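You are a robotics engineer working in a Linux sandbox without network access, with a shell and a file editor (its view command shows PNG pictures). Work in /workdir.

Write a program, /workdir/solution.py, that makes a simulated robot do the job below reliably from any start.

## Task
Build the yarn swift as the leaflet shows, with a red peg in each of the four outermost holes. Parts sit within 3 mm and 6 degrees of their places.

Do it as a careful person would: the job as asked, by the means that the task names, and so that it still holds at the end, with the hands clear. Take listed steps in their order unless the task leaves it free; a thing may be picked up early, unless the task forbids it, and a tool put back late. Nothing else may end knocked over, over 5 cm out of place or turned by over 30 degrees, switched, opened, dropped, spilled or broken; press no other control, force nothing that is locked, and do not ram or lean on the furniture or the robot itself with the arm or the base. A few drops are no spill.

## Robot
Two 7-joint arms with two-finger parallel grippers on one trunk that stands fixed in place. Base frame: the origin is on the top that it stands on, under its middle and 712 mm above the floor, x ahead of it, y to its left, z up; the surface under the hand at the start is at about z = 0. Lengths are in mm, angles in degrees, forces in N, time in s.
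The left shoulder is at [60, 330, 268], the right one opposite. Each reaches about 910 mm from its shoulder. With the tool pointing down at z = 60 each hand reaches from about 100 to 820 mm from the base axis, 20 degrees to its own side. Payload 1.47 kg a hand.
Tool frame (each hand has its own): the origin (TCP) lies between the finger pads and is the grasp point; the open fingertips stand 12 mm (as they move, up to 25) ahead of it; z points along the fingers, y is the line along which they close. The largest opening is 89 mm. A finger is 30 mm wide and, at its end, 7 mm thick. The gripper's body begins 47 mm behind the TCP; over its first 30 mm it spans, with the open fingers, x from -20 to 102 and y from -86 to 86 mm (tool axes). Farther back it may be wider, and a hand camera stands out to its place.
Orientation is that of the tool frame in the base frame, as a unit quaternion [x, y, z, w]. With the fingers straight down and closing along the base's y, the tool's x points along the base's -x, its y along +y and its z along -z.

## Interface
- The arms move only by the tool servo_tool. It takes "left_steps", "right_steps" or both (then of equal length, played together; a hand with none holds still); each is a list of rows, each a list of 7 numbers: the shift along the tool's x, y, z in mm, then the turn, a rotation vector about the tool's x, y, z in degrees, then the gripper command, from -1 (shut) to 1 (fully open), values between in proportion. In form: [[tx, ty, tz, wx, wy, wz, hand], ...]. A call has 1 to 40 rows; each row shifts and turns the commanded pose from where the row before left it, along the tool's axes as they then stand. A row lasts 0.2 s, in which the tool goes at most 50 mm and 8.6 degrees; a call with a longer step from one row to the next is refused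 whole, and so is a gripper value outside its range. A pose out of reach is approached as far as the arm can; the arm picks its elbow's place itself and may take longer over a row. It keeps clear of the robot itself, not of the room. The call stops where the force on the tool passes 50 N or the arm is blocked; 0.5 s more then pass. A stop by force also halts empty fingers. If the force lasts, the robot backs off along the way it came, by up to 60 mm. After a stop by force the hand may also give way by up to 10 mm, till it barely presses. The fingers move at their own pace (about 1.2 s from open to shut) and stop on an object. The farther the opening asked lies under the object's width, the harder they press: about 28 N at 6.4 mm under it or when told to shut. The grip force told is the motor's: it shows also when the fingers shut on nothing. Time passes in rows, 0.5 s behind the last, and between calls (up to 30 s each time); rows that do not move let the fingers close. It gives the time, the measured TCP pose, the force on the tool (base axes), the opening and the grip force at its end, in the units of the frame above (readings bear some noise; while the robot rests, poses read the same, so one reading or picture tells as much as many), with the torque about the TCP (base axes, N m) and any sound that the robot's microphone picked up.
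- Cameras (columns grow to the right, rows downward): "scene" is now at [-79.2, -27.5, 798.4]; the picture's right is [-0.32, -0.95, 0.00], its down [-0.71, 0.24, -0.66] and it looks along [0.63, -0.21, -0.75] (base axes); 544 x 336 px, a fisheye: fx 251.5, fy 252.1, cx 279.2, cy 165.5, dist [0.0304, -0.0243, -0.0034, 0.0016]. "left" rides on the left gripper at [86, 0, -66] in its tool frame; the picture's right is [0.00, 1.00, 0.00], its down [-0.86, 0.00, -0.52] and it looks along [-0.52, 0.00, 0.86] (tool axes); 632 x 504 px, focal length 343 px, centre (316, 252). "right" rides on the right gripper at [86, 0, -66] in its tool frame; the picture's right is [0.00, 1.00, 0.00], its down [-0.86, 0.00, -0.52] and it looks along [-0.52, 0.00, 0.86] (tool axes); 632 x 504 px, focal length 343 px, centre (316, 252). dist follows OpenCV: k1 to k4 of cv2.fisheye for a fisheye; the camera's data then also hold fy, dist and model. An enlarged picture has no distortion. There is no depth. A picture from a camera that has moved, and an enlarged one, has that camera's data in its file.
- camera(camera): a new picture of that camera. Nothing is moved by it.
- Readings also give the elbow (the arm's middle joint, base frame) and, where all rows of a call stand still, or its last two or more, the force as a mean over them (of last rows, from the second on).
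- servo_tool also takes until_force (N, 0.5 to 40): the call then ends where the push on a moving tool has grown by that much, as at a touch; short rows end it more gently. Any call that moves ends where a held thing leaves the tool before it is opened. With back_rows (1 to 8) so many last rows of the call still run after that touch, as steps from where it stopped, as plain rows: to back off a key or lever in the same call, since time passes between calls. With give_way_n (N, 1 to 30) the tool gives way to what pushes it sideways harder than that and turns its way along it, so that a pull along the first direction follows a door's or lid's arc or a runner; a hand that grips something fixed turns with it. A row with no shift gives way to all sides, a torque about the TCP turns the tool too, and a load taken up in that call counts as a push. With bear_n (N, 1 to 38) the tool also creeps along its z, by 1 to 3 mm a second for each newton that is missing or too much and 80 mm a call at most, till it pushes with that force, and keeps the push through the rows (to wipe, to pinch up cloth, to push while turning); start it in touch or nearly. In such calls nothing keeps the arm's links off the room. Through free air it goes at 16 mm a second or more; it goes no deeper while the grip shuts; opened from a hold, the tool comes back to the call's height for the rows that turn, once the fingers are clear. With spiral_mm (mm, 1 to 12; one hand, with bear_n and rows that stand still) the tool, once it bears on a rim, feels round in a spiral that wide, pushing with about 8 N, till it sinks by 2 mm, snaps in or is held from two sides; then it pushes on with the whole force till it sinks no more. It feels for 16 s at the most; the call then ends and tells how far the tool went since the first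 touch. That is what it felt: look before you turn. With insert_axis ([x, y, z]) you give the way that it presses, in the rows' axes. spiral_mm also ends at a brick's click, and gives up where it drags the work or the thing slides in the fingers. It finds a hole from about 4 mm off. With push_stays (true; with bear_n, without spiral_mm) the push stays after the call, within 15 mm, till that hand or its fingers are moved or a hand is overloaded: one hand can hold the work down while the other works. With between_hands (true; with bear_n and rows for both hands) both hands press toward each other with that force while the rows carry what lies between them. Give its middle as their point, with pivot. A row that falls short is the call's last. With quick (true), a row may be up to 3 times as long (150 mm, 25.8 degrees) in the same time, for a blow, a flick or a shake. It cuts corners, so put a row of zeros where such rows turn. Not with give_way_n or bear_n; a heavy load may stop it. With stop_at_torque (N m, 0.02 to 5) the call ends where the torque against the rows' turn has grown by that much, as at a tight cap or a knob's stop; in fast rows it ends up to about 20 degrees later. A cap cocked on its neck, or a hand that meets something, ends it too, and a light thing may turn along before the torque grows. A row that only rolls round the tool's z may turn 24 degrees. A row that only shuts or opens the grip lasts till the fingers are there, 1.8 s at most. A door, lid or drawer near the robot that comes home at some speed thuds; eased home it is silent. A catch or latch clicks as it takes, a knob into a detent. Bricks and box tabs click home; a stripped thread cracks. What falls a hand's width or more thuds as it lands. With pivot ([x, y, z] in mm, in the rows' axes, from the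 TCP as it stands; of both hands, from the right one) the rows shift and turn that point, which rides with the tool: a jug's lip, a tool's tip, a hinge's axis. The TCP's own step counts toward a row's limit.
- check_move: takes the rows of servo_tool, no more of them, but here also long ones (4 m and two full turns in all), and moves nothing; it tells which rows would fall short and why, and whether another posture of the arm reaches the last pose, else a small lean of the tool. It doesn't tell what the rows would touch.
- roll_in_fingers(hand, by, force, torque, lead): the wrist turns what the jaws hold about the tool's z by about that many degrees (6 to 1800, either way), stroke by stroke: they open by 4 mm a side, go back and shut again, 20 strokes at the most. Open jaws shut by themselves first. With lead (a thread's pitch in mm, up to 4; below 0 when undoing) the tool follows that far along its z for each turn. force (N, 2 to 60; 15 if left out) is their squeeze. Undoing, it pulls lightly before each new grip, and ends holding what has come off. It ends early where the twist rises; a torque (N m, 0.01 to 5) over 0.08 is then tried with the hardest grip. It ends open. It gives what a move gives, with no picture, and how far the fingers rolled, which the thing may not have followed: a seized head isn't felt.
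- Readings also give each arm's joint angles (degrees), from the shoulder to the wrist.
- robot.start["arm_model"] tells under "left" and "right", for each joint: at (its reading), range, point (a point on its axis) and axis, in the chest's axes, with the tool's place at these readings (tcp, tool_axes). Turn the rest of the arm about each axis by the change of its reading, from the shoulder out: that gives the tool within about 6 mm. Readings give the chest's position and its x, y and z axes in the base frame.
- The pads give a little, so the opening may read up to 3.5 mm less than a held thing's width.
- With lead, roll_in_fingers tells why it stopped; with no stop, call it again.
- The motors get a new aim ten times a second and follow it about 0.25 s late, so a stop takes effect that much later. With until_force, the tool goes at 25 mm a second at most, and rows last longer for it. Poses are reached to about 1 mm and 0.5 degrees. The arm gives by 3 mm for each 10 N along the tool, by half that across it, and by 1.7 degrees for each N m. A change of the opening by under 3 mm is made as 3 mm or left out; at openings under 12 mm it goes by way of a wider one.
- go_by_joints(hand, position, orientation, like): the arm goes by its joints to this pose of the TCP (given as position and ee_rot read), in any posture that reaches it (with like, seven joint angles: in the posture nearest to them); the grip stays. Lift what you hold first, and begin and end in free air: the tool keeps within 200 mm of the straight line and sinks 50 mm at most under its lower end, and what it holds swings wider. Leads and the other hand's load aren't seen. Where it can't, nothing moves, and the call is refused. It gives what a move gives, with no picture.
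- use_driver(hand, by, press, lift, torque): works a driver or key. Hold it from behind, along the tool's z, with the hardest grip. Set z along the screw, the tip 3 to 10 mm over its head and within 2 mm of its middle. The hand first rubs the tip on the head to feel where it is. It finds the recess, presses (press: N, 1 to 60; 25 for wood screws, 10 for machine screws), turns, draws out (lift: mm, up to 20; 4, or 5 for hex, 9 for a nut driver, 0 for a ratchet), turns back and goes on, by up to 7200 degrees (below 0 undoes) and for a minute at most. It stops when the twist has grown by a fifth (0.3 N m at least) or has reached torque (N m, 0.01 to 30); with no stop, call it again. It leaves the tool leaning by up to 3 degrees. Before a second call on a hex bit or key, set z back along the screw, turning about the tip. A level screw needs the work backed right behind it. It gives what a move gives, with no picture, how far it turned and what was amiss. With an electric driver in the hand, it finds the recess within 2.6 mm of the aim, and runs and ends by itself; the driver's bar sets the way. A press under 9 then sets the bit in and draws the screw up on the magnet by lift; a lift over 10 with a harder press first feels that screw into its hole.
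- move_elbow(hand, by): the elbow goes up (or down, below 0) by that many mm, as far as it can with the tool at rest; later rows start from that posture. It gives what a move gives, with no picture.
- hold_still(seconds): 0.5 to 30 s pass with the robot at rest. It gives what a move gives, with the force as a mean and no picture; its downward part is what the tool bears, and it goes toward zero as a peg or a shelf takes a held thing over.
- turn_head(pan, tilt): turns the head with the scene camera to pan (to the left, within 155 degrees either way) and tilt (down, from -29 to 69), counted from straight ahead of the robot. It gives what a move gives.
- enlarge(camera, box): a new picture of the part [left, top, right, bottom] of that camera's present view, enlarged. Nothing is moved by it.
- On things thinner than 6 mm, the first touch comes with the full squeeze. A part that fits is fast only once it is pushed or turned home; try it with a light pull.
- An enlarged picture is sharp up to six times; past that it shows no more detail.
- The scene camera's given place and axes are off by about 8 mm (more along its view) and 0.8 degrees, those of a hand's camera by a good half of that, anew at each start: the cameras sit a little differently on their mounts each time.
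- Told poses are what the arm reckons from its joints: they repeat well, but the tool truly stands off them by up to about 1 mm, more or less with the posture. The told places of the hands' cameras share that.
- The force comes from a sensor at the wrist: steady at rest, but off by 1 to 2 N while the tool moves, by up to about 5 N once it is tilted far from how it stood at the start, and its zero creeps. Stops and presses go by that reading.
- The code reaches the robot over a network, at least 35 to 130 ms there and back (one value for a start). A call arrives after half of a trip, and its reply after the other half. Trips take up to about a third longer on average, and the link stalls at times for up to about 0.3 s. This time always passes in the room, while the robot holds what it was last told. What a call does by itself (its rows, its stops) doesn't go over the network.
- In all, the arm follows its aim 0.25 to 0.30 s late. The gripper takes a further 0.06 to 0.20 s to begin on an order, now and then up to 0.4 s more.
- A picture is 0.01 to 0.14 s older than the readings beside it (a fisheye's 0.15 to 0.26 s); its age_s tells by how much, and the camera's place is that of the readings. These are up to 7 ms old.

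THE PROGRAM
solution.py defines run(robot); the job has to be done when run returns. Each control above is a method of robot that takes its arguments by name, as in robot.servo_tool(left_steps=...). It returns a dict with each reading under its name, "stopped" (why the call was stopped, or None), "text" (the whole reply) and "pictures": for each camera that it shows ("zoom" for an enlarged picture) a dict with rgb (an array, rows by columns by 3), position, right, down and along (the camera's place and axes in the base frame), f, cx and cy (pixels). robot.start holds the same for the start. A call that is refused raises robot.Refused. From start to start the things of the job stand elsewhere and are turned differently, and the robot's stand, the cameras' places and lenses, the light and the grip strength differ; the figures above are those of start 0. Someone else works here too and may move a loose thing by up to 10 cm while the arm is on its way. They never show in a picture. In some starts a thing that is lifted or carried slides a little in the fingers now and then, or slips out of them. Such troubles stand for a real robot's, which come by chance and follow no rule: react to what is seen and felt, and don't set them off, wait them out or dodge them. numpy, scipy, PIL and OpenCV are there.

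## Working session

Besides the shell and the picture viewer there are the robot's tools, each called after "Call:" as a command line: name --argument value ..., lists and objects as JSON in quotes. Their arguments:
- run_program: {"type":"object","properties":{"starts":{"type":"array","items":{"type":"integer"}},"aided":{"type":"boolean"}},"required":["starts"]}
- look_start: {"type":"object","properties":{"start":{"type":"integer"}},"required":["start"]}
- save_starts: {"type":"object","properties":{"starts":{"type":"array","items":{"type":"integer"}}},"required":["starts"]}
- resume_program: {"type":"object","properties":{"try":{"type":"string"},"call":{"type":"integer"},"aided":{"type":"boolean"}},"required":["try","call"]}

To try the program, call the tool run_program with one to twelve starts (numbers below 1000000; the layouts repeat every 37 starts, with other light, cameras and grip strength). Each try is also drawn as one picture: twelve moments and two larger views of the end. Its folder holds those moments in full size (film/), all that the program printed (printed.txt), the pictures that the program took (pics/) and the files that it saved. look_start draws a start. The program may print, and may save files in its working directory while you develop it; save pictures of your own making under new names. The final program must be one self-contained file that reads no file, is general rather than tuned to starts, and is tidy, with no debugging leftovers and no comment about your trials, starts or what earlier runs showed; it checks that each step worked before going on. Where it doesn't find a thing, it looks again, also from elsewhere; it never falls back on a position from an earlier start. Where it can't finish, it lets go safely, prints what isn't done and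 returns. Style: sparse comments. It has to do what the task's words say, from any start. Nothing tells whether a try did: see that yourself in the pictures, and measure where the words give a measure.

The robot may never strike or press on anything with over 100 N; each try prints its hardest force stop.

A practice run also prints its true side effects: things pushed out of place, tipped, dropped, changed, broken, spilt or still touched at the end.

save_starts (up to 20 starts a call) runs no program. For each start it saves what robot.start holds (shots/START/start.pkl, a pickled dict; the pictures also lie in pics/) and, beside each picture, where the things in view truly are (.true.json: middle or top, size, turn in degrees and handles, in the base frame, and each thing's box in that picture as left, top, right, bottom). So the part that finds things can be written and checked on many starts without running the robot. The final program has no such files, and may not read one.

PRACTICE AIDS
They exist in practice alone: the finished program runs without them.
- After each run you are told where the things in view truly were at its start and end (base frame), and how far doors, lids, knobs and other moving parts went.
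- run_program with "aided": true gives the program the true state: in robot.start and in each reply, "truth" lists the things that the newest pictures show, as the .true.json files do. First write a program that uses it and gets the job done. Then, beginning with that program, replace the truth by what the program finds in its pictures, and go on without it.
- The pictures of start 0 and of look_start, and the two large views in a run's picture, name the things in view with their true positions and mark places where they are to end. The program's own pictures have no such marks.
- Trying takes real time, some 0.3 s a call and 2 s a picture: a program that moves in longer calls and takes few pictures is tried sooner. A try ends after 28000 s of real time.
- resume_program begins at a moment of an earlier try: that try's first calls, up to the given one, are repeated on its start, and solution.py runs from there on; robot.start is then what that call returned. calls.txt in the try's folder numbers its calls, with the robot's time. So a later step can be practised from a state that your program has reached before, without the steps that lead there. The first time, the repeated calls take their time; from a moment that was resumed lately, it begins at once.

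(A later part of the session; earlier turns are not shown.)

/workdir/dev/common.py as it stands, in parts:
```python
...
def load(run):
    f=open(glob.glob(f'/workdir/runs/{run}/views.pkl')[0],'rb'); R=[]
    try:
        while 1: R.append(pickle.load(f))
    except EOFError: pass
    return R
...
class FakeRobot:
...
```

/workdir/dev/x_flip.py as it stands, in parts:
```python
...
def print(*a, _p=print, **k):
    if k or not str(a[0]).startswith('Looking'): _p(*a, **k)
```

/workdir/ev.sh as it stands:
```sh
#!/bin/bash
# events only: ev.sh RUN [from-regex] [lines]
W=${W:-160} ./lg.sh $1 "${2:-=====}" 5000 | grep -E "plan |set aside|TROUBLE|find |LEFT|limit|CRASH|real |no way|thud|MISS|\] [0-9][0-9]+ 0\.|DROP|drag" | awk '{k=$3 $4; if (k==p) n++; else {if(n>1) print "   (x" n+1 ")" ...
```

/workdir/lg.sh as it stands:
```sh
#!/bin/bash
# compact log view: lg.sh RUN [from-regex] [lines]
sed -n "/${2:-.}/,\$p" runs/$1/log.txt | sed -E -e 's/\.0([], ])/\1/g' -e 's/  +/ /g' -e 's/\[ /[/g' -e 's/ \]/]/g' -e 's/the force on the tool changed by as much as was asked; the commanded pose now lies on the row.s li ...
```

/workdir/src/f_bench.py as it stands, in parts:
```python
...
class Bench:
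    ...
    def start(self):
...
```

Call:
run_program --starts '[52,53,54,55,56,57,58,60,61,62,63,64]' --aided true

```text
start 52: the program ran to its end; ended at 563 s after 437 calls; force stops 0; side effects: none; picture: runs/040_start52/film.png
truly, at the start (base frame, mm): swift cross foot middle [352.0, 47.0, 18.0], turned 76.0 degrees; swift spindle middle [255.0, 50.0, 50.0], turned -90.0 degrees; swift collar middle [367.0, -150.0, 17.0], turned -52.0 degrees; plain swift arm middle [152.0, -13.0, 15.0], turned -102.0 degrees; teal swift arm middle [150.0, -445.0, 15.0], turned -90.0 degrees; swift peg middle [255.0, -480.0, 53.0], turned -90.0 degrees; swift peg middle [255.0, -565.0, 53.0], turned -90.0 degrees; swift peg middle [345.0, -565.0, 53.0], turned -90.0 degrees; jute pouch middle [635.0, 7.0, 310.0], turned -90.0 degrees; felt pen middle [613.0, 36.0, 298.0], turned -100.0 degrees; felt pen middle [623.0, 42.0, 298.0], turned 55.0 degrees; twine roll middle [623.0, -233.0, 246.0], turned -90.0 degrees; twine roll middle [623.0, -233.0, 322.0], turned -90.0 degrees; yarn swift leaflet middle [510.0, -250.0, 133.0], turned -90.0 degrees; twine roll middle [623.0, -297.0, 246.0], turned -90.0 degrees; big clear tub middle [623.0, -297.0, 296.0], turned -90.0 degrees
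truly, at the end (base frame, mm): swift cross foot middle [285.0, -250.0, 18.0], turned 0.0 degrees; swift spindle middle [285.0, -250.0, 54.0], turned -135.0 degrees; swift collar middle [285.0, -250.0, 41.0], turned -67.0 degrees; plain swift arm middle [285.0, -249.0, 61.0], turned 135.0 degrees; teal swift arm middle [285.0, -249.0, 61.0], turned 45.0 degrees; swift peg middle [402.0, -132.0, 99.0], turned -28.0 degrees; swift peg middle [169.0, -132.0, 101.0], turned 15.0 degrees; swift peg middle [401.0, -366.0, 101.0], turned -61.0 degrees; felt pen middle [612.0, 5.0, 302.0], turned 50.0 degrees; felt pen middle [612.0, -24.0, 298.0], turned 56.0 degrees; paper towel roll middle [590.0, 533.0, 302.0], turned 90.0 degrees; jute pouch middle [635.0, 7.0, 310.0], turned -90.0 degrees; sealed crayon case middle [625.0, 236.0, 422.0], turned -90.0 degrees; twine roll middle [623.0, -233.0, 322.0], turned -90.0 degrees; twine roll middle [623.0, -233.0, 246.0], turned -90.0 degrees; left socket flap middle [579.0, 500.0, 4.0], turned to -0.0 degrees (shut 0.0, open 95.0)
truly, parts that move: left socket flap turns from 0 (shut) to 95 (open) degrees: -0 at the start, -0 to -0 on the way, -0 at the end
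The yarn swift is built.

start 53: the program ran to its end; ended at 488 s after 354 calls; force stops 0; side effects: none; picture: runs/040_start53/film.png
truly, at the start (base frame, mm): swift cross foot middle [363.0, -15.0, 18.0], turned -91.0 degrees; swift spindle middle [255.0, -50.0, 50.0], turned -90.0 degrees; swift collar middle [305.0, -134.0, 17.0], turned 75.0 degrees; plain swift arm middle [163.0, -112.0, 15.0], turned -89.0 degrees; teal swift arm middle [114.0, -642.0, 14.0], turned 99.0 degrees; swift peg middle [255.0, -580.0, 53.0], turned -90.0 degrees; swift peg middle [255.0, -665.0, 53.0], turned -90.0 degrees; swift peg middle [345.0, -580.0, 53.0], turned -90.0 degrees; swift peg middle [345.0, -665.0, 53.0], turned -90.0 degrees; felt pen middle [612.0, -124.0, 298.0], turned 56.0 degrees; jute pouch middle [635.0, -93.0, 310.0], turned -90.0 degrees; sealed crayon case middle [625.0, 137.0, 422.0], turned -90.0 degrees; twine roll middle [624.0, -333.0, 322.0], turned -90.0 degrees; twine roll middle [624.0, -333.0, 246.0], turned -90.0 degrees; yarn swift leaflet middle [510.0, -350.0, 133.0], turned -90.0 degrees; twine roll middle [624.0, -397.0, 322.0], turned -90.0 degrees
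truly, at the end (base frame, mm): swift cross foot middle [285.0, -350.0, 18.0], turned 180.0 degrees; swift spindle middle [285.0, -350.0, 54.0], turned -149.0 degrees; swift collar middle [285.0, -349.0, 41.0], turned 26.0 degrees; plain swift arm middle [285.0, -350.0, 61.0], turned 134.0 degrees; teal swift arm middle [285.0, -350.0, 61.0], turned -136.0 degrees; swift peg middle [402.0, -235.0, 103.0], turned -15.0 degrees; swift peg middle [400.0, -468.0, 101.0], turned -45.0 degrees; swift peg middle [166.0, -466.0, 99.0], turned -116.0 degrees; swift peg middle [170.0, -232.0, 101.0], turned 0.0 degrees; coloured pencil middle [610.0, -701.0, 308.0], turned -133.0 degrees; coloured pencil middle [617.0, -670.0, 307.0], turned 117.0 degrees; coloured pencil middle [616.0, -728.0, 307.0], turned -155.0 degrees; paper towel roll middle [590.0, 433.0, 302.0], turned 90.0 degrees; jute pouch middle [635.0, -692.0, 310.0], turned -90.0 degrees; coloured pencil middle [654.0, -683.0, 310.0], turned -10.0 degrees; felt pen middle [612.0, -882.0, 305.0], turned -52.0 degrees
truly, parts that move: left socket flap turns from 0 (shut) to 95 (open) degrees: -0 at the start, -0 to -0 on the way, -0 at the end
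The yarn swift is built.

start 54: the program ran to its end; ended at 566 s after 423 calls; force stops 0; side effects: none; picture: runs/040_start54/film.png
truly, at the start (base frame, mm): swift cross foot middle [365.0, 10.0, 18.0], turned -90.0 degrees; swift spindle middle [255.0, 50.0, 50.0], turned -90.0 degrees; swift collar middle [300.0, 22.0, 17.0], turned 100.0 degrees; plain swift arm middle [130.0, -16.0, 15.0], turned 103.0 degrees; teal swift arm middle [150.0, -445.0, 15.0], turned -90.0 degrees; swift peg middle [255.0, -480.0, 53.0], turned -90.0 degrees; swift peg middle [255.0, -565.0, 53.0], turned -90.0 degrees; swift peg middle [345.0, -565.0, 53.0], turned -90.0 degrees; jute pouch middle [635.0, 7.0, 310.0], turned -90.0 degrees; twine roll middle [624.0, -233.0, 246.0], turned -90.0 degrees; yarn swift leaflet middle [510.0, -250.0, 133.0], turned -90.0 degrees; twine roll middle [624.0, -233.0, 322.0], turned -90.0 degrees; twine roll middle [624.0, -297.0, 246.0], turned -90.0 degrees; big clear tub middle [624.0, -297.0, 296.0], turned -90.0 degrees; twine roll middle [624.0, -297.0, 322.0], turned -90.0 degrees; big tub lid middle [624.0, -297.0, 394.0], turned -90.0 degrees
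truly, at the end (base frame, mm): swift cross foot middle [285.0, -250.0, 18.0], turned 180.0 degrees; swift spindle middle [285.0, -251.0, 54.0], turned -135.0 degrees; swift collar middle [285.0, -251.0, 41.0], turned 67.0 degrees; plain swift arm middle [285.0, -250.0, 61.0], turned -46.0 degrees; teal swift arm middle [285.0, -250.0, 61.0], turned 44.0 degrees; swift peg middle [403.0, -134.0, 99.0], turned -16.0 degrees; swift peg middle [169.0, -132.0, 101.0], turned 14.0 degrees; swift peg middle [400.0, -368.0, 101.0], turned -61.0 degrees; felt pen middle [612.0, 20.0, 302.0], turned -99.0 degrees; felt pen middle [612.0, 5.0, 302.0], turned 50.0 degrees; felt pen middle [612.0, -24.0, 298.0], turned 56.0 degrees; paper towel roll middle [590.0, 533.0, 302.0], turned 90.0 degrees; jute pouch middle [635.0, 7.0, 310.0], turned -90.0 degrees; sealed crayon case middle [625.0, 237.0, 422.0], turned -90.0 degrees; twine roll middle [624.0, -233.0, 246.0], turned -90.0 degrees; left socket flap middle [578.0, 500.0, 4.0], turned to -0.0 degrees (shut 0.0, open 95.0)
truly, parts that move: left socket flap turns from 0 (shut) to 95 (open) degrees: -0 at the start, -0 to -0 on the way, -0 at the end
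The yarn swift is built.

start 55: the program ran to its end; ended at 546 s after 396 calls; force stops 0; side effects: none; picture: runs/040_start55/film.png
truly, at the start (base frame, mm): swift cross foot middle [384.0, -6.0, 18.0], turned -176.0 degrees; swift spindle middle [255.0, 0.0, 50.0], turned -90.0 degrees; swift collar middle [293.0, -135.0, 17.0], turned -178.0 degrees; plain swift arm middle [166.0, -62.0, 15.0], turned 88.0 degrees; teal swift arm middle [204.0, -573.0, 15.0], turned 90.0 degrees; swift peg middle [255.0, -530.0, 53.0], turned -90.0 degrees; swift peg middle [255.0, -615.0, 53.0], turned -90.0 degrees; swift peg middle [345.0, -530.0, 53.0], turned -90.0 degrees; swift peg middle [345.0, -615.0, 53.0], turned -90.0 degrees; jute pouch middle [635.0, -43.0, 310.0], turned -90.0 degrees; twine roll middle [623.0, -283.0, 322.0], turned -90.0 degrees; twine roll middle [623.0, -283.0, 246.0], turned -90.0 degrees; yarn swift leaflet middle [510.0, -300.0, 133.0], turned -90.0 degrees; big clear tub middle [623.0, -347.0, 296.0], turned -90.0 degrees; twine roll middle [623.0, -347.0, 322.0], turned -90.0 degrees; sealed crayon case middle [625.0, 186.0, 422.0], turned -90.0 degrees
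truly, at the end (base frame, mm): swift cross foot middle [285.0, -300.0, 18.0], turned 180.0 degrees; swift spindle middle [286.0, -300.0, 54.0], turned -133.0 degrees; swift collar middle [286.0, -300.0, 41.0], turned 152.0 degrees; plain swift arm middle [285.0, -300.0, 61.0], turned -45.0 degrees; teal swift arm middle [285.0, -301.0, 61.0], turned -136.0 degrees; swift peg middle [403.0, -185.0, 103.0], turned -26.0 degrees; swift peg middle [401.0, -418.0, 101.0], turned -45.0 degrees; swift peg middle [167.0, -416.0, 99.0], turned -89.0 degrees; swift peg middle [170.0, -183.0, 101.0], turned 15.0 degrees; coloured pencil middle [610.0, -613.0, 308.0], turned -167.0 degrees; coloured pencil middle [610.0, -651.0, 308.0], turned -133.0 degrees; coloured pencil middle [610.0, -671.0, 308.0], turned -146.0 degrees; coloured pencil middle [617.0, -621.0, 307.0], turned 117.0 degrees; coloured pencil middle [616.0, -678.0, 307.0], turned -155.0 degrees; coloured pencil middle [623.0, -664.0, 305.0], turned 143.0 degrees; paper towel roll middle [590.0, 483.0, 302.0], turned 90.0 degrees
truly, parts that move: left socket flap turns from 0 (shut) to 95 (open) degrees: -0 at the start, -0 to -0 on the way, -0 at the end
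Looking again: the plain arm lies the other way up
The yarn swift is built.

start 56: the program ran to its end; ended at 517 s after 386 calls; force stops 0; side effects: none; picture: runs/040_start56/film.png
truly, at the start (base frame, mm): swift cross foot middle [308.0, 40.0, 17.0], turned -18.0 degrees; swift spindle middle [255.0, -50.0, 50.0], turned -90.0 degrees; swift collar middle [218.0, -171.0, 17.0], turned -52.0 degrees; plain swift arm middle [150.0, -155.0, 15.0], turned -90.0 degrees; teal swift arm middle [159.0, -614.0, 15.0], turned -103.0 degrees; swift peg middle [255.0, -580.0, 53.0], turned -90.0 degrees; swift peg middle [255.0, -665.0, 53.0], turned -90.0 degrees; swift peg middle [345.0, -580.0, 53.0], turned -90.0 degrees; swift peg middle [345.0, -665.0, 53.0], turned -90.0 degrees; felt pen middle [612.0, -95.0, 302.0], turned 50.0 degrees; felt pen middle [612.0, -124.0, 298.0], turned 56.0 degrees; jute pouch middle [635.0, -93.0, 310.0], turned -90.0 degrees; sealed crayon case middle [625.0, 136.0, 422.0], turned -90.0 degrees; twine roll middle [623.0, -333.0, 322.0], turned -90.0 degrees; twine roll middle [623.0, -333.0, 246.0], turned -90.0 degrees; yarn swift leaflet middle [510.0, -350.0, 133.0], turned -90.0 degrees
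truly, at the end (base frame, mm): swift cross foot middle [286.0, -350.0, 18.0], turned -2.0 degrees; swift spindle middle [286.0, -350.0, 54.0], turned -149.0 degrees; swift collar middle [286.0, -350.0, 41.0], turned -94.0 degrees; plain swift arm middle [287.0, -350.0, 61.0], turned 134.0 degrees; teal swift arm middle [286.0, -350.0, 61.0], turned 44.0 degrees; swift peg middle [406.0, -236.0, 101.0], turned -16.0 degrees; swift peg middle [401.0, -469.0, 101.0], turned -45.0 degrees; swift peg middle [167.0, -464.0, 101.0], turned -107.0 degrees; swift peg middle [172.0, -232.0, 101.0], turned -1.0 degrees; coloured pencil middle [610.0, -701.0, 308.0], turned -133.0 degrees; coloured pencil middle [617.0, -671.0, 307.0], turned 117.0 degrees; coloured pencil middle [616.0, -728.0, 307.0], turned -155.0 degrees; paper towel roll middle [590.0, 433.0, 302.0], turned 90.0 degrees; coloured pencil middle [623.0, -714.0, 305.0], turned 143.0 degrees; jute pouch middle [635.0, -692.0, 310.0], turned -90.0 degrees; coloured pencil middle [654.0, -683.0, 310.0], turned -10.0 degrees
truly, parts that move: left socket flap turns from 0 (shut) to 95 (open) degrees: -0 at the start, -0 to -0 on the way, -0 at the end
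Looking again: the collar isn't where it was seen
The yarn swift is built.

start 57: the program ran to its end; ended at 531 s after 393 calls; force stops 0; side effects: none; picture: runs/040_start57/film.png
truly, at the start (base frame, mm): swift cross foot middle [347.0, -87.0, 18.0], turned 91.0 degrees; swift spindle middle [255.0, 0.0, 50.0], turned -90.0 degrees; swift collar middle [349.0, -284.0, 17.0], turned 47.0 degrees; plain swift arm middle [150.0, -105.0, 15.0], turned -90.0 degrees; teal swift arm middle [171.0, -554.0, 15.0], turned -77.0 degrees; swift peg middle [255.0, -530.0, 53.0], turned -90.0 degrees; swift peg middle [255.0, -615.0, 53.0], turned -90.0 degrees; swift peg middle [345.0, -530.0, 53.0], turned -90.0 degrees; swift peg middle [345.0, -615.0, 53.0], turned -90.0 degrees; jute pouch middle [635.0, -43.0, 310.0], turned -90.0 degrees; twine roll middle [624.0, -283.0, 246.0], turned -90.0 degrees; twine roll middle [624.0, -283.0, 322.0], turned -90.0 degrees; yarn swift leaflet middle [510.0, -300.0, 133.0], turned -90.0 degrees; twine roll middle [624.0, -347.0, 246.0], turned -90.0 degrees; big clear tub middle [624.0, -347.0, 296.0], turned -90.0 degrees; twine roll middle [624.0, -347.0, 322.0], turned -90.0 degrees
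truly, at the end (base frame, mm): swift cross foot middle [285.0, -300.0, 18.0], turned -1.0 degrees; swift spindle middle [285.0, -300.0, 54.0], turned -137.0 degrees; swift collar middle [285.0, -300.0, 41.0], turned 51.0 degrees; plain swift arm middle [285.0, -299.0, 61.0], turned 135.0 degrees; teal swift arm middle [286.0, -299.0, 61.0], turned 44.0 degrees; swift peg middle [403.0, -184.0, 101.0], turned -16.0 degrees; swift peg middle [401.0, -417.0, 101.0], turned -45.0 degrees; swift peg middle [168.0, -415.0, 101.0], turned -90.0 degrees; swift peg middle [169.0, -181.0, 101.0], turned 15.0 degrees; coloured pencil middle [610.0, -613.0, 308.0], turned -167.0 degrees; coloured pencil middle [610.0, -651.0, 308.0], turned -133.0 degrees; coloured pencil middle [610.0, -670.0, 308.0], turned -146.0 degrees; coloured pencil middle [617.0, -620.0, 307.0], turned 117.0 degrees; coloured pencil middle [616.0, -678.0, 307.0], turned -155.0 degrees; coloured pencil middle [623.0, -664.0, 305.0], turned 143.0 degrees; paper towel roll middle [590.0, 483.0, 302.0], turned 90.0 degrees
truly, parts that move: left socket flap turns from 0 (shut) to 95 (open) degrees: -0 at the start, -0 to -0 on the way, -0 at the end
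The yarn swift is built.

start 58: the program ran to its end; ended at 716 s after 487 calls; force stops 0; side effects: none; picture: runs/040_start58/film.png
truly, at the start (base frame, mm): swift cross foot middle [418.0, 156.0, 17.0], turned -156.0 degrees; swift spindle middle [255.0, 150.0, 50.0], turned -90.0 degrees; swift collar middle [269.0, 87.0, 17.0], turned -105.0 degrees; plain swift arm middle [158.0, -55.0, 15.0], turned -100.0 degrees; teal swift arm middle [163.0, -511.0, 15.0], turned 91.0 degrees; swift peg middle [255.0, -380.0, 53.0], turned -90.0 degrees; swift peg middle [255.0, -465.0, 53.0], turned -90.0 degrees; swift peg middle [345.0, -380.0, 53.0], turned -90.0 degrees; swift peg middle [345.0, -465.0, 53.0], turned -90.0 degrees; twine roll middle [624.0, -133.0, 246.0], turned -90.0 degrees; twine roll middle [624.0, -133.0, 322.0], turned -90.0 degrees; felt pen middle [612.0, 105.0, 302.0], turned 50.0 degrees; felt pen middle [629.0, 87.0, 295.0], turned -165.0 degrees; felt pen middle [625.0, 101.0, 298.0], turned -103.0 degrees; felt pen middle [612.0, 120.0, 302.0], turned -99.0 degrees; jute pouch middle [635.0, 107.0, 310.0], turned -90.0 degrees
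truly, at the end (base frame, mm): swift cross foot middle [285.0, -150.0, 18.0], turned -180.0 degrees; swift spindle middle [285.0, -150.0, 54.0], turned -120.0 degrees; swift collar middle [285.0, -151.0, 41.0], turned -130.0 degrees; plain swift arm middle [285.0, -151.0, 61.0], turned 135.0 degrees; teal swift arm middle [285.0, -151.0, 61.0], turned -136.0 degrees; swift peg middle [402.0, -36.0, 101.0], turned -31.0 degrees; swift peg middle [169.0, -34.0, 101.0], turned 15.0 degrees; swift peg middle [167.0, -266.0, 101.0], turned -47.0 degrees; swift peg middle [401.0, -267.0, 101.0], turned -50.0 degrees; felt pen middle [613.0, 136.0, 298.0], turned -100.0 degrees; felt pen middle [612.0, 120.0, 302.0], turned -99.0 degrees; felt pen middle [612.0, 105.0, 302.0], turned 50.0 degrees; jute pouch middle [635.0, 107.0, 310.0], turned -90.0 degrees; sealed crayon case middle [625.0, 337.0, 422.0], turned -90.0 degrees; paper towel roll middle [590.0, 633.0, 302.0], turned 90.0 degrees; yarn swift leaflet middle [510.0, -150.0, 133.0], turned -90.0 degrees
Looking again: stopped in row 6 (right hand): the held thing left the tool; the commanded pose is now the measured one
Looking again: the fingers met something above the teal arm
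Looking again: the fingers met something above the teal arm
Looking again: the fingers met something above the teal arm
Looking again: the arm fell short
The yarn swift is built.

start 60: the program ran to its end; ended at 487 s after 363 calls; force stops 0; side effects: none; picture: runs/040_start60/film.png
truly, at the start (base frame, mm): swift cross foot middle [369.0, -6.0, 18.0], turned 114.0 degrees; swift collar middle [293.0, -170.0, 17.0], turned -19.0 degrees; plain swift arm middle [150.0, -155.0, 15.0], turned -90.0 degrees; teal swift arm middle [141.0, -616.0, 15.0], turned -96.0 degrees; swift peg middle [255.0, -580.0, 53.0], turned -90.0 degrees; swift peg middle [255.0, -665.0, 53.0], turned -90.0 degrees; swift peg middle [345.0, -580.0, 53.0], turned -90.0 degrees; swift peg middle [345.0, -665.0, 53.0], turned -90.0 degrees; felt pen middle [612.0, -95.0, 302.0], turned 50.0 degrees; felt pen middle [612.0, -124.0, 298.0], turned 56.0 degrees; felt pen middle [629.0, -113.0, 295.0], turned -165.0 degrees; jute pouch middle [635.0, -93.0, 310.0], turned -90.0 degrees; sealed crayon case middle [625.0, 136.0, 422.0], turned -90.0 degrees; twine roll middle [623.0, -333.0, 322.0], turned -90.0 degrees; twine roll middle [623.0, -333.0, 246.0], turned -90.0 degrees; twine roll middle [623.0, -397.0, 322.0], turned -90.0 degrees
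truly, at the end (base frame, mm): swift cross foot middle [285.0, -350.0, 18.0], turned 0.0 degrees; swift spindle middle [285.0, -350.0, 54.0], turned -150.0 degrees; swift collar middle [284.0, -350.0, 41.0], turned -51.0 degrees; plain swift arm middle [285.0, -350.0, 61.0], turned 135.0 degrees; teal swift arm middle [285.0, -350.0, 61.0], turned 45.0 degrees; swift peg middle [402.0, -234.0, 101.0], turned -15.0 degrees; swift peg middle [402.0, -466.0, 101.0], turned -44.0 degrees; swift peg middle [167.0, -466.0, 101.0], turned -106.0 degrees; swift peg middle [168.0, -233.0, 101.0], turned 0.0 degrees; coloured pencil middle [610.0, -701.0, 308.0], turned -133.0 degrees; coloured pencil middle [617.0, -671.0, 307.0], turned 117.0 degrees; coloured pencil middle [616.0, -728.0, 307.0], turned -155.0 degrees; paper towel roll middle [590.0, 433.0, 302.0], turned 90.0 degrees; coloured pencil middle [623.0, -714.0, 305.0], turned 143.0 degrees; jute pouch middle [635.0, -692.0, 310.0], turned -90.0 degrees; coloured pencil middle [654.0, -683.0, 310.0], turned -10.0 degrees
truly, parts that move: left socket flap turns from 0 (shut) to 95 (open) degrees: -0 at the start, -0 to -0 on the way, -0 at the end
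The yarn swift is built.

start 61: the program ran to its end; ended at 524 s after 389 calls; force stops 0; side effects: none; picture: runs/040_start61/film.png
truly, at the start (base frame, mm): swift cross foot middle [400.0, -14.0, 18.0], turned 136.0 degrees; swift spindle middle [255.0, -50.0, 50.0], turned -90.0 degrees; swift collar middle [369.0, -288.0, 17.0], turned 112.0 degrees; plain swift arm middle [148.0, -103.0, 15.0], turned 91.0 degrees; teal swift arm middle [150.0, -545.0, 15.0], turned -90.0 degrees; swift peg middle [255.0, -580.0, 53.0], turned -90.0 degrees; swift peg middle [255.0, -665.0, 53.0], turned -90.0 degrees; swift peg middle [345.0, -580.0, 53.0], turned -90.0 degrees; swift peg middle [345.0, -665.0, 53.0], turned -90.0 degrees; felt pen middle [612.0, -124.0, 298.0], turned 56.0 degrees; jute pouch middle [635.0, -93.0, 310.0], turned -90.0 degrees; felt pen middle [629.0, -113.0, 295.0], turned -165.0 degrees; sealed crayon case middle [625.0, 136.0, 422.0], turned -90.0 degrees; twine roll middle [623.0, -333.0, 246.0], turned -90.0 degrees; yarn swift leaflet middle [510.0, -350.0, 133.0], turned -90.0 degrees; twine roll middle [623.0, -333.0, 322.0], turned -90.0 degrees
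truly, at the end (base frame, mm): swift cross foot middle [285.0, -350.0, 18.0], turned 180.0 degrees; swift spindle middle [285.0, -350.0, 54.0], turned -150.0 degrees; swift collar middle [285.0, -350.0, 41.0], turned 97.0 degrees; plain swift arm middle [286.0, -350.0, 61.0], turned -45.0 degrees; teal swift arm middle [286.0, -350.0, 61.0], turned 45.0 degrees; swift peg middle [403.0, -234.0, 101.0], turned -15.0 degrees; swift peg middle [402.0, -467.0, 101.0], turned -45.0 degrees; swift peg middle [168.0, -466.0, 101.0], turned -105.0 degrees; swift peg middle [169.0, -234.0, 101.0], turned 0.0 degrees; coloured pencil middle [610.0, -701.0, 308.0], turned -133.0 degrees; coloured pencil middle [617.0, -671.0, 307.0], turned 117.0 degrees; coloured pencil middle [616.0, -728.0, 307.0], turned -155.0 degrees; paper towel roll middle [590.0, 433.0, 302.0], turned 90.0 degrees; coloured pencil middle [623.0, -714.0, 305.0], turned 143.0 degrees; jute pouch middle [635.0, -692.0, 310.0], turned -90.0 degrees; coloured pencil middle [654.0, -683.0, 310.0], turned -10.0 degrees
truly, parts that move: left socket flap turns from 0 (shut) to 95 (open) degrees: -0 at the start, -0 to -0 on the way, -0 at the end
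Looking again: stopped in row 4 (right hand): the held thing left the tool; the commanded pose is now the measured one
The yarn swift is built.

start 62: the program ran to its end; ended at 544 s after 413 calls; force stops 0; side effects: none; picture: runs/040_start62/film.png
truly, at the start (base frame, mm): swift cross foot middle [367.0, -15.0, 18.0], turned -132.0 degrees; swift collar middle [214.0, -315.0, 17.0], turned 43.0 degrees; plain swift arm middle [150.0, -155.0, 15.0], turned -90.0 degrees; teal swift arm middle [150.0, -545.0, 15.0], turned -90.0 degrees; swift peg middle [255.0, -580.0, 53.0], turned -90.0 degrees; swift peg middle [255.0, -665.0, 53.0], turned -90.0 degrees; swift peg middle [345.0, -580.0, 53.0], turned -90.0 degrees; swift peg middle [345.0, -665.0, 53.0], turned -90.0 degrees; felt pen middle [612.0, -124.0, 298.0], turned 56.0 degrees; jute pouch middle [635.0, -93.0, 310.0], turned -90.0 degrees; sealed crayon case middle [625.0, 137.0, 422.0], turned -90.0 degrees; twine roll middle [624.0, -333.0, 322.0], turned -90.0 degrees; twine roll middle [624.0, -333.0, 246.0], turned -90.0 degrees; yarn swift leaflet middle [510.0, -350.0, 133.0], turned -90.0 degrees; twine roll middle [624.0, -397.0, 322.0], turned -90.0 degrees; big clear tub middle [624.0, -397.0, 296.0], turned -90.0 degrees
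truly, at the end (base frame, mm): swift cross foot middle [284.0, -350.0, 18.0], turned -180.0 degrees; swift spindle middle [284.0, -350.0, 54.0], turned -148.0 degrees; swift collar middle [285.0, -349.0, 41.0], turned 29.0 degrees; plain swift arm middle [284.0, -350.0, 61.0], turned 135.0 degrees; teal swift arm middle [284.0, -350.0, 61.0], turned 45.0 degrees; swift peg middle [401.0, -234.0, 102.0], turned -15.0 degrees; swift peg middle [401.0, -467.0, 101.0], turned -45.0 degrees; swift peg middle [167.0, -467.0, 99.0], turned -106.0 degrees; swift peg middle [168.0, -234.0, 101.0], turned 5.0 degrees; coloured pencil middle [610.0, -663.0, 308.0], turned -167.0 degrees; coloured pencil middle [610.0, -701.0, 308.0], turned -133.0 degrees; coloured pencil middle [617.0, -670.0, 307.0], turned 117.0 degrees; coloured pencil middle [616.0, -728.0, 307.0], turned -155.0 degrees; paper towel roll middle [590.0, 433.0, 302.0], turned 90.0 degrees; coloured pencil middle [623.0, -714.0, 305.0], turned 143.0 degrees; jute pouch middle [635.0, -692.0, 310.0], turned -90.0 degrees
truly, parts that move: left socket flap turns from 0 (shut) to 95 (open) degrees: -0 at the start, -0 to -0 on the way, -0 at the end
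Looking again: stopped in row 5 (right hand): the held thing left the tool; the commanded pose is now the measured one
The yarn swift is built.

start 63: the program ran to its end; ended at 471 s after 338 calls; force stops 0; side effects: none; picture: runs/040_start63/film.png
truly, at the start (base frame, mm): swift cross foot middle [301.0, 136.0, 17.0], turned 179.0 degrees; swift collar middle [285.0, 2.0, 17.0], turned 122.0 degrees; plain swift arm middle [150.0, -55.0, 15.0], turned -90.0 degrees; teal swift arm middle [178.0, -528.0, 15.0], turned -80.0 degrees; swift peg middle [255.0, -480.0, 53.0], turned -90.0 degrees; swift peg middle [255.0, -565.0, 53.0], turned -90.0 degrees; swift peg middle [345.0, -480.0, 53.0], turned -90.0 degrees; swift peg middle [345.0, -565.0, 53.0], turned -90.0 degrees; jute pouch middle [635.0, 7.0, 310.0], turned -90.0 degrees; twine roll middle [623.0, -233.0, 246.0], turned -90.0 degrees; twine roll middle [623.0, -233.0, 322.0], turned -90.0 degrees; yarn swift leaflet middle [510.0, -250.0, 133.0], turned -90.0 degrees; twine roll middle [623.0, -297.0, 246.0], turned -90.0 degrees; big clear tub middle [623.0, -297.0, 296.0], turned -90.0 degrees; twine roll middle [623.0, -297.0, 322.0], turned -90.0 degrees; big tub lid middle [623.0, -297.0, 394.0], turned -90.0 degrees
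truly, at the end (base frame, mm): swift cross foot middle [285.0, -250.0, 18.0], turned 180.0 degrees; swift spindle middle [285.0, -250.0, 54.0], turned -134.0 degrees; swift collar middle [285.0, -250.0, 41.0], turned 81.0 degrees; plain swift arm middle [285.0, -249.0, 61.0], turned 135.0 degrees; teal swift arm middle [285.0, -250.0, 61.0], turned 45.0 degrees; swift peg middle [402.0, -133.0, 101.0], turned -15.0 degrees; swift peg middle [168.0, -133.0, 101.0], turned 15.0 degrees; swift peg middle [168.0, -366.0, 101.0], turned -75.0 degrees; swift peg middle [401.0, -366.0, 101.0], turned -61.0 degrees; felt pen middle [612.0, 20.0, 302.0], turned -99.0 degrees; felt pen middle [612.0, 5.0, 302.0], turned 50.0 degrees; felt pen middle [612.0, -24.0, 298.0], turned 56.0 degrees; jute pouch middle [635.0, 7.0, 310.0], turned -90.0 degrees; paper towel roll middle [590.0, 533.0, 302.0], turned 90.0 degrees; sealed crayon case middle [625.0, 236.0, 422.0], turned -90.0 degrees; twine roll middle [623.0, -233.0, 246.0], turned -90.0 degrees
truly, parts that move: left socket flap turns from 0 (shut) to 95 (open) degrees: -0 at the start, -0 to -0 on the way, -0 at the end
The yarn swift is built.

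start 64: the program ran to its end; ended at 501 s after 350 calls; force stops 0; side effects: none; picture: runs/040_start64/film.png
truly, at the start (base frame, mm): swift cross foot middle [377.0, 211.0, 17.0], turned -86.0 degrees; swift spindle middle [255.0, 150.0, 50.0], turned -90.0 degrees; swift collar middle [246.0, 89.0, 17.0], turned 101.0 degrees; plain swift arm middle [150.0, 45.0, 15.0], turned -90.0 degrees; teal swift arm middle [171.0, -465.0, 15.0], turned -98.0 degrees; swift peg middle [255.0, -380.0, 53.0], turned -90.0 degrees; swift peg middle [255.0, -465.0, 53.0], turned -90.0 degrees; swift peg middle [345.0, -380.0, 53.0], turned -90.0 degrees; felt pen middle [612.0, 76.0, 298.0], turned 56.0 degrees; twine roll middle [623.0, -133.0, 322.0], turned -90.0 degrees; felt pen middle [612.0, 105.0, 302.0], turned 50.0 degrees; twine roll middle [623.0, -133.0, 246.0], turned -90.0 degrees; felt pen middle [612.0, 120.0, 302.0], turned -99.0 degrees; felt pen middle [613.0, 136.0, 298.0], turned -100.0 degrees; jute pouch middle [635.0, 107.0, 310.0], turned -90.0 degrees; twine roll middle [623.0, -197.0, 322.0], turned -90.0 degrees
truly, at the end (base frame, mm): swift cross foot middle [285.0, -149.0, 18.0], turned 180.0 degrees; swift spindle middle [285.0, -150.0, 54.0], turned -121.0 degrees; swift collar middle [284.0, -150.0, 41.0], turned 69.0 degrees; plain swift arm middle [285.0, -150.0, 61.0], turned 134.0 degrees; teal swift arm middle [285.0, -150.0, 61.0], turned 45.0 degrees; swift peg middle [403.0, -33.0, 99.0], turned -30.0 degrees; swift peg middle [169.0, -32.0, 101.0], turned 15.0 degrees; swift peg middle [168.0, -265.0, 103.0], turned -45.0 degrees; swift peg middle [400.0, -268.0, 101.0], turned -61.0 degrees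; felt pen middle [613.0, 136.0, 298.0], turned -100.0 degrees; felt pen middle [612.0, 120.0, 302.0], turned -99.0 degrees; felt pen middle [612.0, 105.0, 302.0], turned 50.0 degrees; felt pen middle [612.0, 76.0, 298.0], turned 56.0 degrees; felt pen middle [629.0, 87.0, 295.0], turned -165.0 degrees; jute pouch middle [635.0, 107.0, 310.0], turned -90.0 degrees; sealed crayon case middle [625.0, 336.0, 422.0], turned -90.0 degrees
The yarn swift is built.
```

```bash
cd /workdir; W=175 ./lg.sh 040_start58 "LEFT\|left the tool" 400 | grep -E "teal|TROUBLE|servo|plan|check" | grep -v swift | head -50; echo; W=170 ./lg.sh 040_start55 "===== plain" 40 | grep -E "plain|TROUBLE" | head -12
```

```text
[105 157] .servo_tool r6 LEFT THE TOOL [343.1 61.2 98.3] [0.2 0.3 0.2] 9.2
[105 157] TROUBLE r6 LEFT THE TOOL 
[121 176] locate teal arm [43 44 45 46] 1 0.94 [0.1 -0.1 0.2 -0. -0.1 -0.] T [163 -511 15] 91.0/0 e[-0.3 -0.5 -0.]
[122 176] plan collar 0 0 24 [0. 0. 30.] [58.4 484. 33.9 -4. -0.8 -0.5] [38.5 287.4 57.8 -8.4 -0. -0.] z 64
[143 216] .servo_tool r39 TOUCH [284.6 -151 58.9] [0.1 0.3 0.8] 37.6
[151 221] plan plain arm 1.3 0 24 [0. 0. 30.] [71.6 330.2 32.6 8.4 0. 0.] [31.1 294.5 78.5 -75.9 -0. 0.] z 173
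[179 259] ===== teal arm
[180 259] .check right hand would fall short: row 16 (row 16: joint 1 2 at its end (1 is at the shoulder); short by 9 mm and 0 degrees; another posture of the arm
[181 259] .check right hand would fall short: row 16 (row 16: joint 1 2 at its end (1 is at the shoulder); short by 9 mm and 0 degrees; another posture of the arm
[182 259] plan teal arm 3 4 24 [0. 0. 30.] [-65. 243.4 36.6 -24.6 0.1 -0.1] [39.4 326.7 82.4 5.6 -0. -0.] z 227
[187 266] locate teal arm [75 76] 1 0.98 [0.5 0.5 0.4 -0.1 -0. 0.1] T [163 -511 15] 91.0/0 e[0.2 -0. 0.4]
[190 270] locate teal arm [75 76 77 78] 1 0.99 [-0. -0. -0.2 0.1 0. 0.] T [163 -511 15] 91.0/0 e[0.2 -0.1 0.1]
[190 270] locate teal arm [76 78] 2 0.95 [0. 0.2 -0.1 0.1 -0. 0.] T [163 -511 15] 91.0/0 e[0.2 0.1 0.]
[191 273] .servo_tool None OUT OF REACH [164.8 -550.4 42.2] [0 0.1 0.3] 56.4
[191 273] TROUBLE the fingers met something above the teal arm
[206 292] locate teal arm [79 80 81 82] 1 0.93 [-0.5 -0.5 -0.2 0. 0.1 -0.] T [163 -511 15] 91.0/0 e[-0.1 -0.3 -0.2]
[206 292] ===== teal arm
[207 292] plan teal arm 1.3 0 24 [0. 0. 30.] [-64.9 243.4 32.9 -24.6 0. -0.] [39.3 326.4 79. 5.6 -0. -0.] z 223
[213 308] locate teal arm [83 84] 1 0.97 [0.4 0.1 0.3 -0.1 -0. -0.] T [163 -511 15] 91.0/0 e[0.2 -0.3 0.1]
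[216 311] locate teal arm [83 84 85 86] 1 0.98 [-0. 0. 0.1 -0. 0. 0.] T [163 -511 15] 91.0/0 e[0.2 -0.3 0.2]
[216 311] locate teal arm [84 86] 2 0.92 [0. 0.2 -0. 0.2 0. 0.] T [163 -511 15] 91.0/0 e[0.3 -0.1 0.2]
[217 314] .servo_tool None OUT OF REACH [165.5 -550.6 39] [0.1 0.4 0.3] 56.1
[217 314] TROUBLE the fingers met something above the teal arm
[232 333] locate teal arm [87 88 89 90] 1 0.94 [-0.5 -0.4 -0.4 0. 0. -0.1] T [163 -511 15] 91.0/0 e[-0.3 -0.6 -0.2]
[232 333] ===== teal arm
[233 333] plan teal arm 3.8 0 24 [0. 0. 30.] [-65. 243.5 32.9 -24.6 0. -0.] [39.3 326.3 78.9 5.6 -0. -0.] z 223
[239 349] locate teal arm [91 92] 1 0.98 [0.6 0.5 0.3 -0.2 0. 0.1] T [163 -511 15] 91.0/0 e[0.2 -0.1 0.1]
[242 352] locate teal arm [91 92 93 94] 1 0.99 [-0. 0. 0. 0. 0.1 -0.] T [163 -511 15] 91.0/0 e[0.2 -0.1 0.2]
[242 352] locate teal arm [92 94] 2 0.94 [0. 0.2 -0.1 0.2 0.1 0.] T [163 -511 15] 91.0/0 e[0.2 0.1 0.1]
[243 355] .servo_tool None OUT OF REACH [164.6 -550.6 38.9] [0.1 0.4 0.1] 56.1
[243 355] TROUBLE the fingers met something above the teal arm
[258 375] locate teal arm [95 96 97 98] 1 0.95 [-0.6 -0.7 -0.3 -0.1 -0.2 -0.] T [163 -511 15] 91.0/0 e[-0.3 -0.5 -0.2]
[258 375] ===== teal arm
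[259 375] plan teal arm 1.3 0 24 [0. 0. 30.] [-64.9 243.5 32.9 -24.5 -0. -0.1] [39.3 326.4 78.8 5.6 -0. -0.] z 223
[265 390] locate teal arm [99 100] 1 1.00 [0.3 0.4 0.2 -0.1 -0.2 -0.] T [163 -511 15] 91.0/0 e[0.1 -0.1 -0.]
[268 394] locate teal arm [99 100 101 102] 1 0.99 [0.2 -0.1 0. 0. -0.3 -0.] T [163 -511 15] 91.0/0 e[0.3 -0.2 -0.]
[268 394] locate teal arm [100 102] 2 0.98 [0.2 0.7 -0.7 0.1 -0.3 -0.] T [163 -511 15] 91.0/0 e[0.5 0.5 -0.7]
[269 396] .servo_tool None OUT OF REACH [164.7 -550.2 44.2] [0 0.3 0.2] 56.1
[269 396] TROUBLE the arm fell short
[284 416] locate teal arm [103 104 105 106] 1 0.95 [-0.7 -0.9 0.4 -0. 0.6 -0.] T [163 -511 15] 91.0/0 e[-0.2 -0.4 -0.3]
[284 416] ===== teal arm
[285 416] plan teal arm 3.8 0 24 [0. 0. 30.] [-64.9 243.4 36.3 -24.6 0.1 -0.1] [39.3 326.4 82.4 5.6 -0. -0.] z 226
[291 431] locate teal arm [107 108] 1 0.99 [0.6 0.2 0.6 -0.1 0. 0.] T [163 -511 15] 91.0/0 e[0.4 -0.2 0.3]
[294 435] locate teal arm [107 108 109 110] 1 0.99 [-0.3 -0. -0. 0. 0.4 0.] T [163 -511 15] 91.0/0 e[0.1 -0.2 0.3]
[294 435] locate teal arm [108 110] 2 0.93 [0.2 1. -1.2 -0. 0. -0.] T [163 -511 15] 91.0/0 e[0.3 0.8 -0.9]
[299 442] locate teal arm [111 112] 1 0.99 [0.2 -0.4 0.8 0.4 -0. -0.1] T [163 -510 44] 90.0/0 e[0.3 0.3 0.1]
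[304 452] locate teal arm [113 114] 1 0.96 [-0.1 0. -0. 0.1 -0.1 -0.] T [286 -151 138] -135.0/0 e[-0.5 -0.4 -0.7]
[307 455] locate teal arm [115 116] 1 0.99 [0.1 -0. 0. 0.1 -0.1 0.] T [286 -150 111] -135.0/1 e[-0.7 -0.1 0.3]
[310 458] locate teal arm [117 118] 1 0.99 [0. 0. -0.1 0.1 -0.1 -0.] T [284 -150 111] -135.0/0 e[0. -0.2 0.1]
[311 464] .servo_tool r27 TOUCH [314 -121.7 83.4] [0 0.3 0.6] 32.0

[144 203] ===== plain arm
[144 203] no plan plain arm 210 0 0.0
[144 203] no plan plain arm 210 0 0.0
[144 203] no plan plain arm 210 0 0.0
[145 203] plan plain arm 1.3 0 24 [0. 0. 30.] [70.7 324.7 33. 17.1 0.2 0.] [-5.7 324.5 248.1 -59.3 0. 0.] z 83
[150 210] locate plain arm [65 66] 1 0.76 [0.1 0.8 0.6 0.1 -0. -0.] T [166 -62 15] 88.0/0 e[-0.3 0.2 0.6]
[153 213] locate plain arm [65 66 67 68] 1 0.70 [0.3 -0.2 -0.4 -0.1 -0.3 -0.] T [166 -62 15] 88.0/0 e[0. -0. 0.2]
[153 213] locate plain arm [66 68] 2 0.82 [-0.1 -0.1 -0. 6.7 179.8 0.6] T [166 -62 15] 88.0/0 e[-0.1 -0.1 0.2]
[153 213] TROUBLE the plain arm lies the other way up
[168 232] locate plain arm [69 70 71 72] 1 0.77 [0.3 -0.9 0.5 -0.3 1.2 -0.] T [166 -62 15] 88.0/0 e[0.1 -1.2 0.7]
[168 232] ===== plain arm
[169 232] plan plain arm 1.3 0 24 [0. 0. 30.] [70.6 324.3 33.7 17.3 0.9 0.4] [0.4 251.9 79.3 -45.5 -0. 0.] z 174
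```

```bash
cd /workdir && for r in runs/040*; do echo -n "${r:9}: "; grep -E "\] gap |===== peg" $r/log.txt | sed -E 's/.*===== peg.*/|/; s/.*gap (-?[0-9.]+) \((-?[0-9.]+)\) z ([0-9.]+).*/\1@\3/' | awk -F@ '$1=="|"||$1<6||$1>11{printf "%s ",$0} END{print ""}' | sed -E 's/(\| )+/| /g'; done; for s in 52 54; do grep -c check runs/040_start$s/log.txt; ./ev.sh 040_start$s | grep "plan " | cut -c1-60 | awk '{printf "%s; ",$0}'; echo; done
```

```text
start52: | 2.7@102.1 1.6@101.1 1.5@100.7 -0.1@98.4 | 0.6@101.9 | 0.2@100.5 | 0.7@100.8 
start53: | 0.2@102.8 | 4.5@102.9 2.6@100.8 1.5@100.7 0.4@98.6 | 0.2@101.2 | 0.7@100.9 
start54: | 3.5@102.2 2.2@101.0 2.3@100.8 0.8@98.8 | 0.7@101.9 | 0.6@100.7 | -0.2@101.2 
start55: | 1.6@103.1 0.2@100.7 | 3.6@102.6 1.5@100.6 1.1@100.9 | 0.9@101.5 | 0.2@100.2 
start56: | 1.9@103.0 -0.6@100.8 | 1.7@102.2 0.6@101.1 | 0.4@100.6 | -0.1@100.6 
start57: | 0.4@102.1 | 1.8@102.4 0.2@100.4 | 0.3@100.6 | 0.2@101.1 
start58: | 1.7@102.5 0.3@100.4 | 2.5@102.7 0.5@100.2 | 0.3@100.5 | 0.3@100.2 
start60: | 2.0@102.5 0.8@100.5 | 1.8@102.6 0.0@100.6 | 0.6@101.2 | -0.2@100.4 
start61: | 0.6@102.5 | 2.0@102.3 0.6@100.4 | 0.4@100.6 | 0.1@101.2 
start62: | 0.4@102.3 | 2.9@102.8 0.8@100.5 | 0.7@101.0 | 0.0@100.6 
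start63: | 1.6@102.3 0.3@100.2 | 1.8@102.9 0.3@100.9 | 0.4@100.5 | 1.0@100.8 
start64: | 4.2@102.6 2.0@100.5 2.5@101.1 0.3@98.7 | 0.6@102.6 | 0.2@100.6 | 0.6@101.0 
0
[45 75] plan cross foot 1.3 0 24 [0. 0. 30.] [54.1 516.5 32.; [74 113] plan spindle 0 0 24 [0.1 -0.1 50.] [62.8 427.4 83.8; [103 145] plan collar 0 0 24 [0. 0. 30.] [30.4 355.8 34. 27.; [148 200] plan plain arm 1.3 0 24 [0. 0. 30.] [74.3 369.2 32; [207 243] no plan teal arm 108 105 31.0; [207 243] no plan teal arm 108 0 0.0; [208 243] plan teal arm 3.8 0 24 [15. -26. 30.] [-60.1 179.7; [237 294] plan teal arm 1.5 0 24 [0. 0. 30.] [-68.3 362.6 26; [266 329] plan peg 0 0 24 [0. 0. 45.] [-37.7 246. 85.9 -7.3 ; [314 390] plan peg 3.8 0 24 [-0. 0. 45.] [-27.9 322. 86. -17; 
0
[29 47] plan cross foot 1.3 0 24 [0. 0. 30.] [51.6 489.8 31.; [58 100] plan spindle 0 0 24 [0.1 -0.1 50.] [62.9 427.5 83. ; [87 133] plan collar 0.1 0 24 [0. 0. 30.] [55.8 426. 34.4 -5; [116 174] plan plain arm 1.3 0 24 [0. 0. 30.] [74.3 287.2 33; [181 220] no plan teal arm 108 105 31.0; [181 220] no plan teal arm 108 0 0.0; [182 220] plan teal arm 3.8 0 24 [15. -26. 30.] [-60. 179.2 ; [211 274] plan teal arm 1.5 0 24 [0. 0. 30.] [-68.1 361.3 26; [243 313] plan peg 0 0 24 [0. 0. 45.] [-37.5 245.3 85.8 -7.4; [288 375] plan peg 3.8 0 24 [0. 0. 45.] [-27.7 321.5 85.9 -3; 
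```

```bash
cd /workdir && cat > /tmp/j.py <<'E'
exec(open('/workdir/dev/common.py').read())
R=load('040_start58'); last=None
print([np.round(x) for x in FakeRobot.start['arm_model']['right']['range']])
for r in R[:135]:
    q=np.round(r['readings']['right_joint angles'])
    if last is None or abs(q-last).max()>25: print(r['id'],r['tool'][:3,3].round(),q,np.round(r['readings']['right_elbow'])); last=q
E
timeout 100 python /tmp/j.py | head -70
```

```text
[array([-175.,  175.]), array([-116.,  118.]), array([-175.,  175.]), array([ -3., 181.]), array([-175.,  175.]), array([-95., 178.]), array([-175.,  175.])]
0 [ 382. -490.  330.] [-42. -24.  12. 123.   5.  81. -31.] [  14. -275.  557.]
2 [381. -50. 330.] [-31. -24.  59. 110.  21.  83.  23.] [   1. -243.  547.]
3 [383. 170. 330.] [-86. -38. 117.  65.  34.  95.  40.] [  94. -128.  484.]
4 [311. -88. 202.] [-67.  46. 122. 140. -39.  73. -76.] [ 175. -488.  493.]
5 [ 312. -149.  199.] [-139.   30.  175.  150.   -2.   60.    2.] [ -15. -400.  548.]
6 [ 312. -208.  200.] [-127.   41.  156.  154.  -17.   66.  126.] [ -17. -468.  520.]
7 [378. 138. 112.] [-100.  -30.  151.  100.   19.   57.   19.] [ 118. -152.  499.]
13 [ 240. -150.   87.] [-110.   33.  149.  170.  -25.   42.   63.] [  44. -455.  538.]
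23 [255. 150. 162.] [-75. -17. 140. 111.  13.  57. -16.] [  61. -201.  536.]
29 [ 284. -151.  136.] [-101.   37.  139.  159.  -29.   55.   16.] [  65. -480.  525.]
37 [268.  87. 114.] [-83.  -9. 146. 129.   6.  43.  -0.] [  78. -239.  551.]
43 [379. 180. 330.] [-95. -33. 136.  62.  22.  92.  46.] [ 114. -142.  493.]
44 [380. -40. 330.] [-84.  14. 132. 110. -11.  80.  51.] [ 103. -365.  561.]
45 [ 379. -261.  331.] [-103.   47.  138.  126.  -29.   92.   44.] [  52. -520.  497.]
47 [313.  83. 115.] [-68. -19. 125. 123.  20.  48. -10.] [  54. -199.  535.]
53 [ 285. -151.  156.] [-95.  44. 135. 157. -34.  62.  36.] [  82. -511.  503.]
61 [164. -17. 112.] [-79.  18. 149. 154. -14.  43.   2.] [  96. -374.  560.]
67 [ 313. -178.  154.] [-123.   32.  154.  157.  -17.   54.   89.] [  16. -441.  541.]
75 [ 163. -550.  117.] [-171.   98.  114.  162.  -69.  105.   81.] [-222. -424.  247.]
79 [ 380. -481.  330.] [-115.   62.  129.  119.  -45.  105.   21.] [  -6. -569.  433.]
81 [380. -40. 330.] [-77.  16. 128. 110. -14.  81.  54.] [ 112. -372.  558.]
82 [381. 179. 330.] [-92. -35. 129.  62.  27.  93.  44.] [ 109. -135.  487.]
83 [ 162. -549.  113.] [-169.  105.  114.  162.  -72.  112.   83.] [-213. -434.  211.]
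87 [ 380. -481.  331.] [-115.   63.  130.  119.  -45.  106.   21.] [  -5. -570.  432.]
89 [379. -40. 330.] [-77.  17. 128. 110. -14.  81.  54.] [ 113. -373.  558.]
90 [380. 180. 330.] [-92. -36. 128.  62.  28.  94.  44.] [ 107. -133.  486.]
91 [ 164. -550.  112.] [-172.   99.  113.  163.  -70.  105.   81.] [-223. -420.  243.]
95 [ 380. -480.  329.] [-114.   63.  129.  119.  -45.  106.   21.] [  -4. -570.  432.]
97 [380. -40. 330.] [-77.  17. 127. 110. -14.  81.  54.] [ 113. -374.  558.]
98 [378. 179. 330.] [-91. -36. 127.  63.  28.  93.  44.] [ 105. -134.  488.]
99 [ 166. -551.  115.] [-166.  106.  114.  161.  -72.  113.   84.] [-209. -444.  209.]
103 [ 380. -480.  330.] [-115.   62.  129.  119.  -45.  106.   21.] [  -5. -569.  433.]
105 [380. -40. 330.] [-77.  17. 128. 110. -13.  81.  54.] [ 112. -373.  558.]
106 [380. 180. 330.] [-92. -36. 129.  62.  27.  94.  44.] [ 109. -134.  487.]
107 [ 166. -551.  116.] [-167.  106.  114.  162.  -72.  112.   84.] [-209. -441.  206.]
113 [ 314. -124.  160.] [-67.  60. 116. 147. -53.  77.  38.] [ 198. -534.  436.]
125 [ 255. -380.  165.] [-134.   61.  131.  156.  -36.   91.   27.] [ -78. -531.  439.]
131 [403. -34. 179.] [-84. -19. 121. 110.  11.  74. -27.] [  92. -207.  537.]
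```

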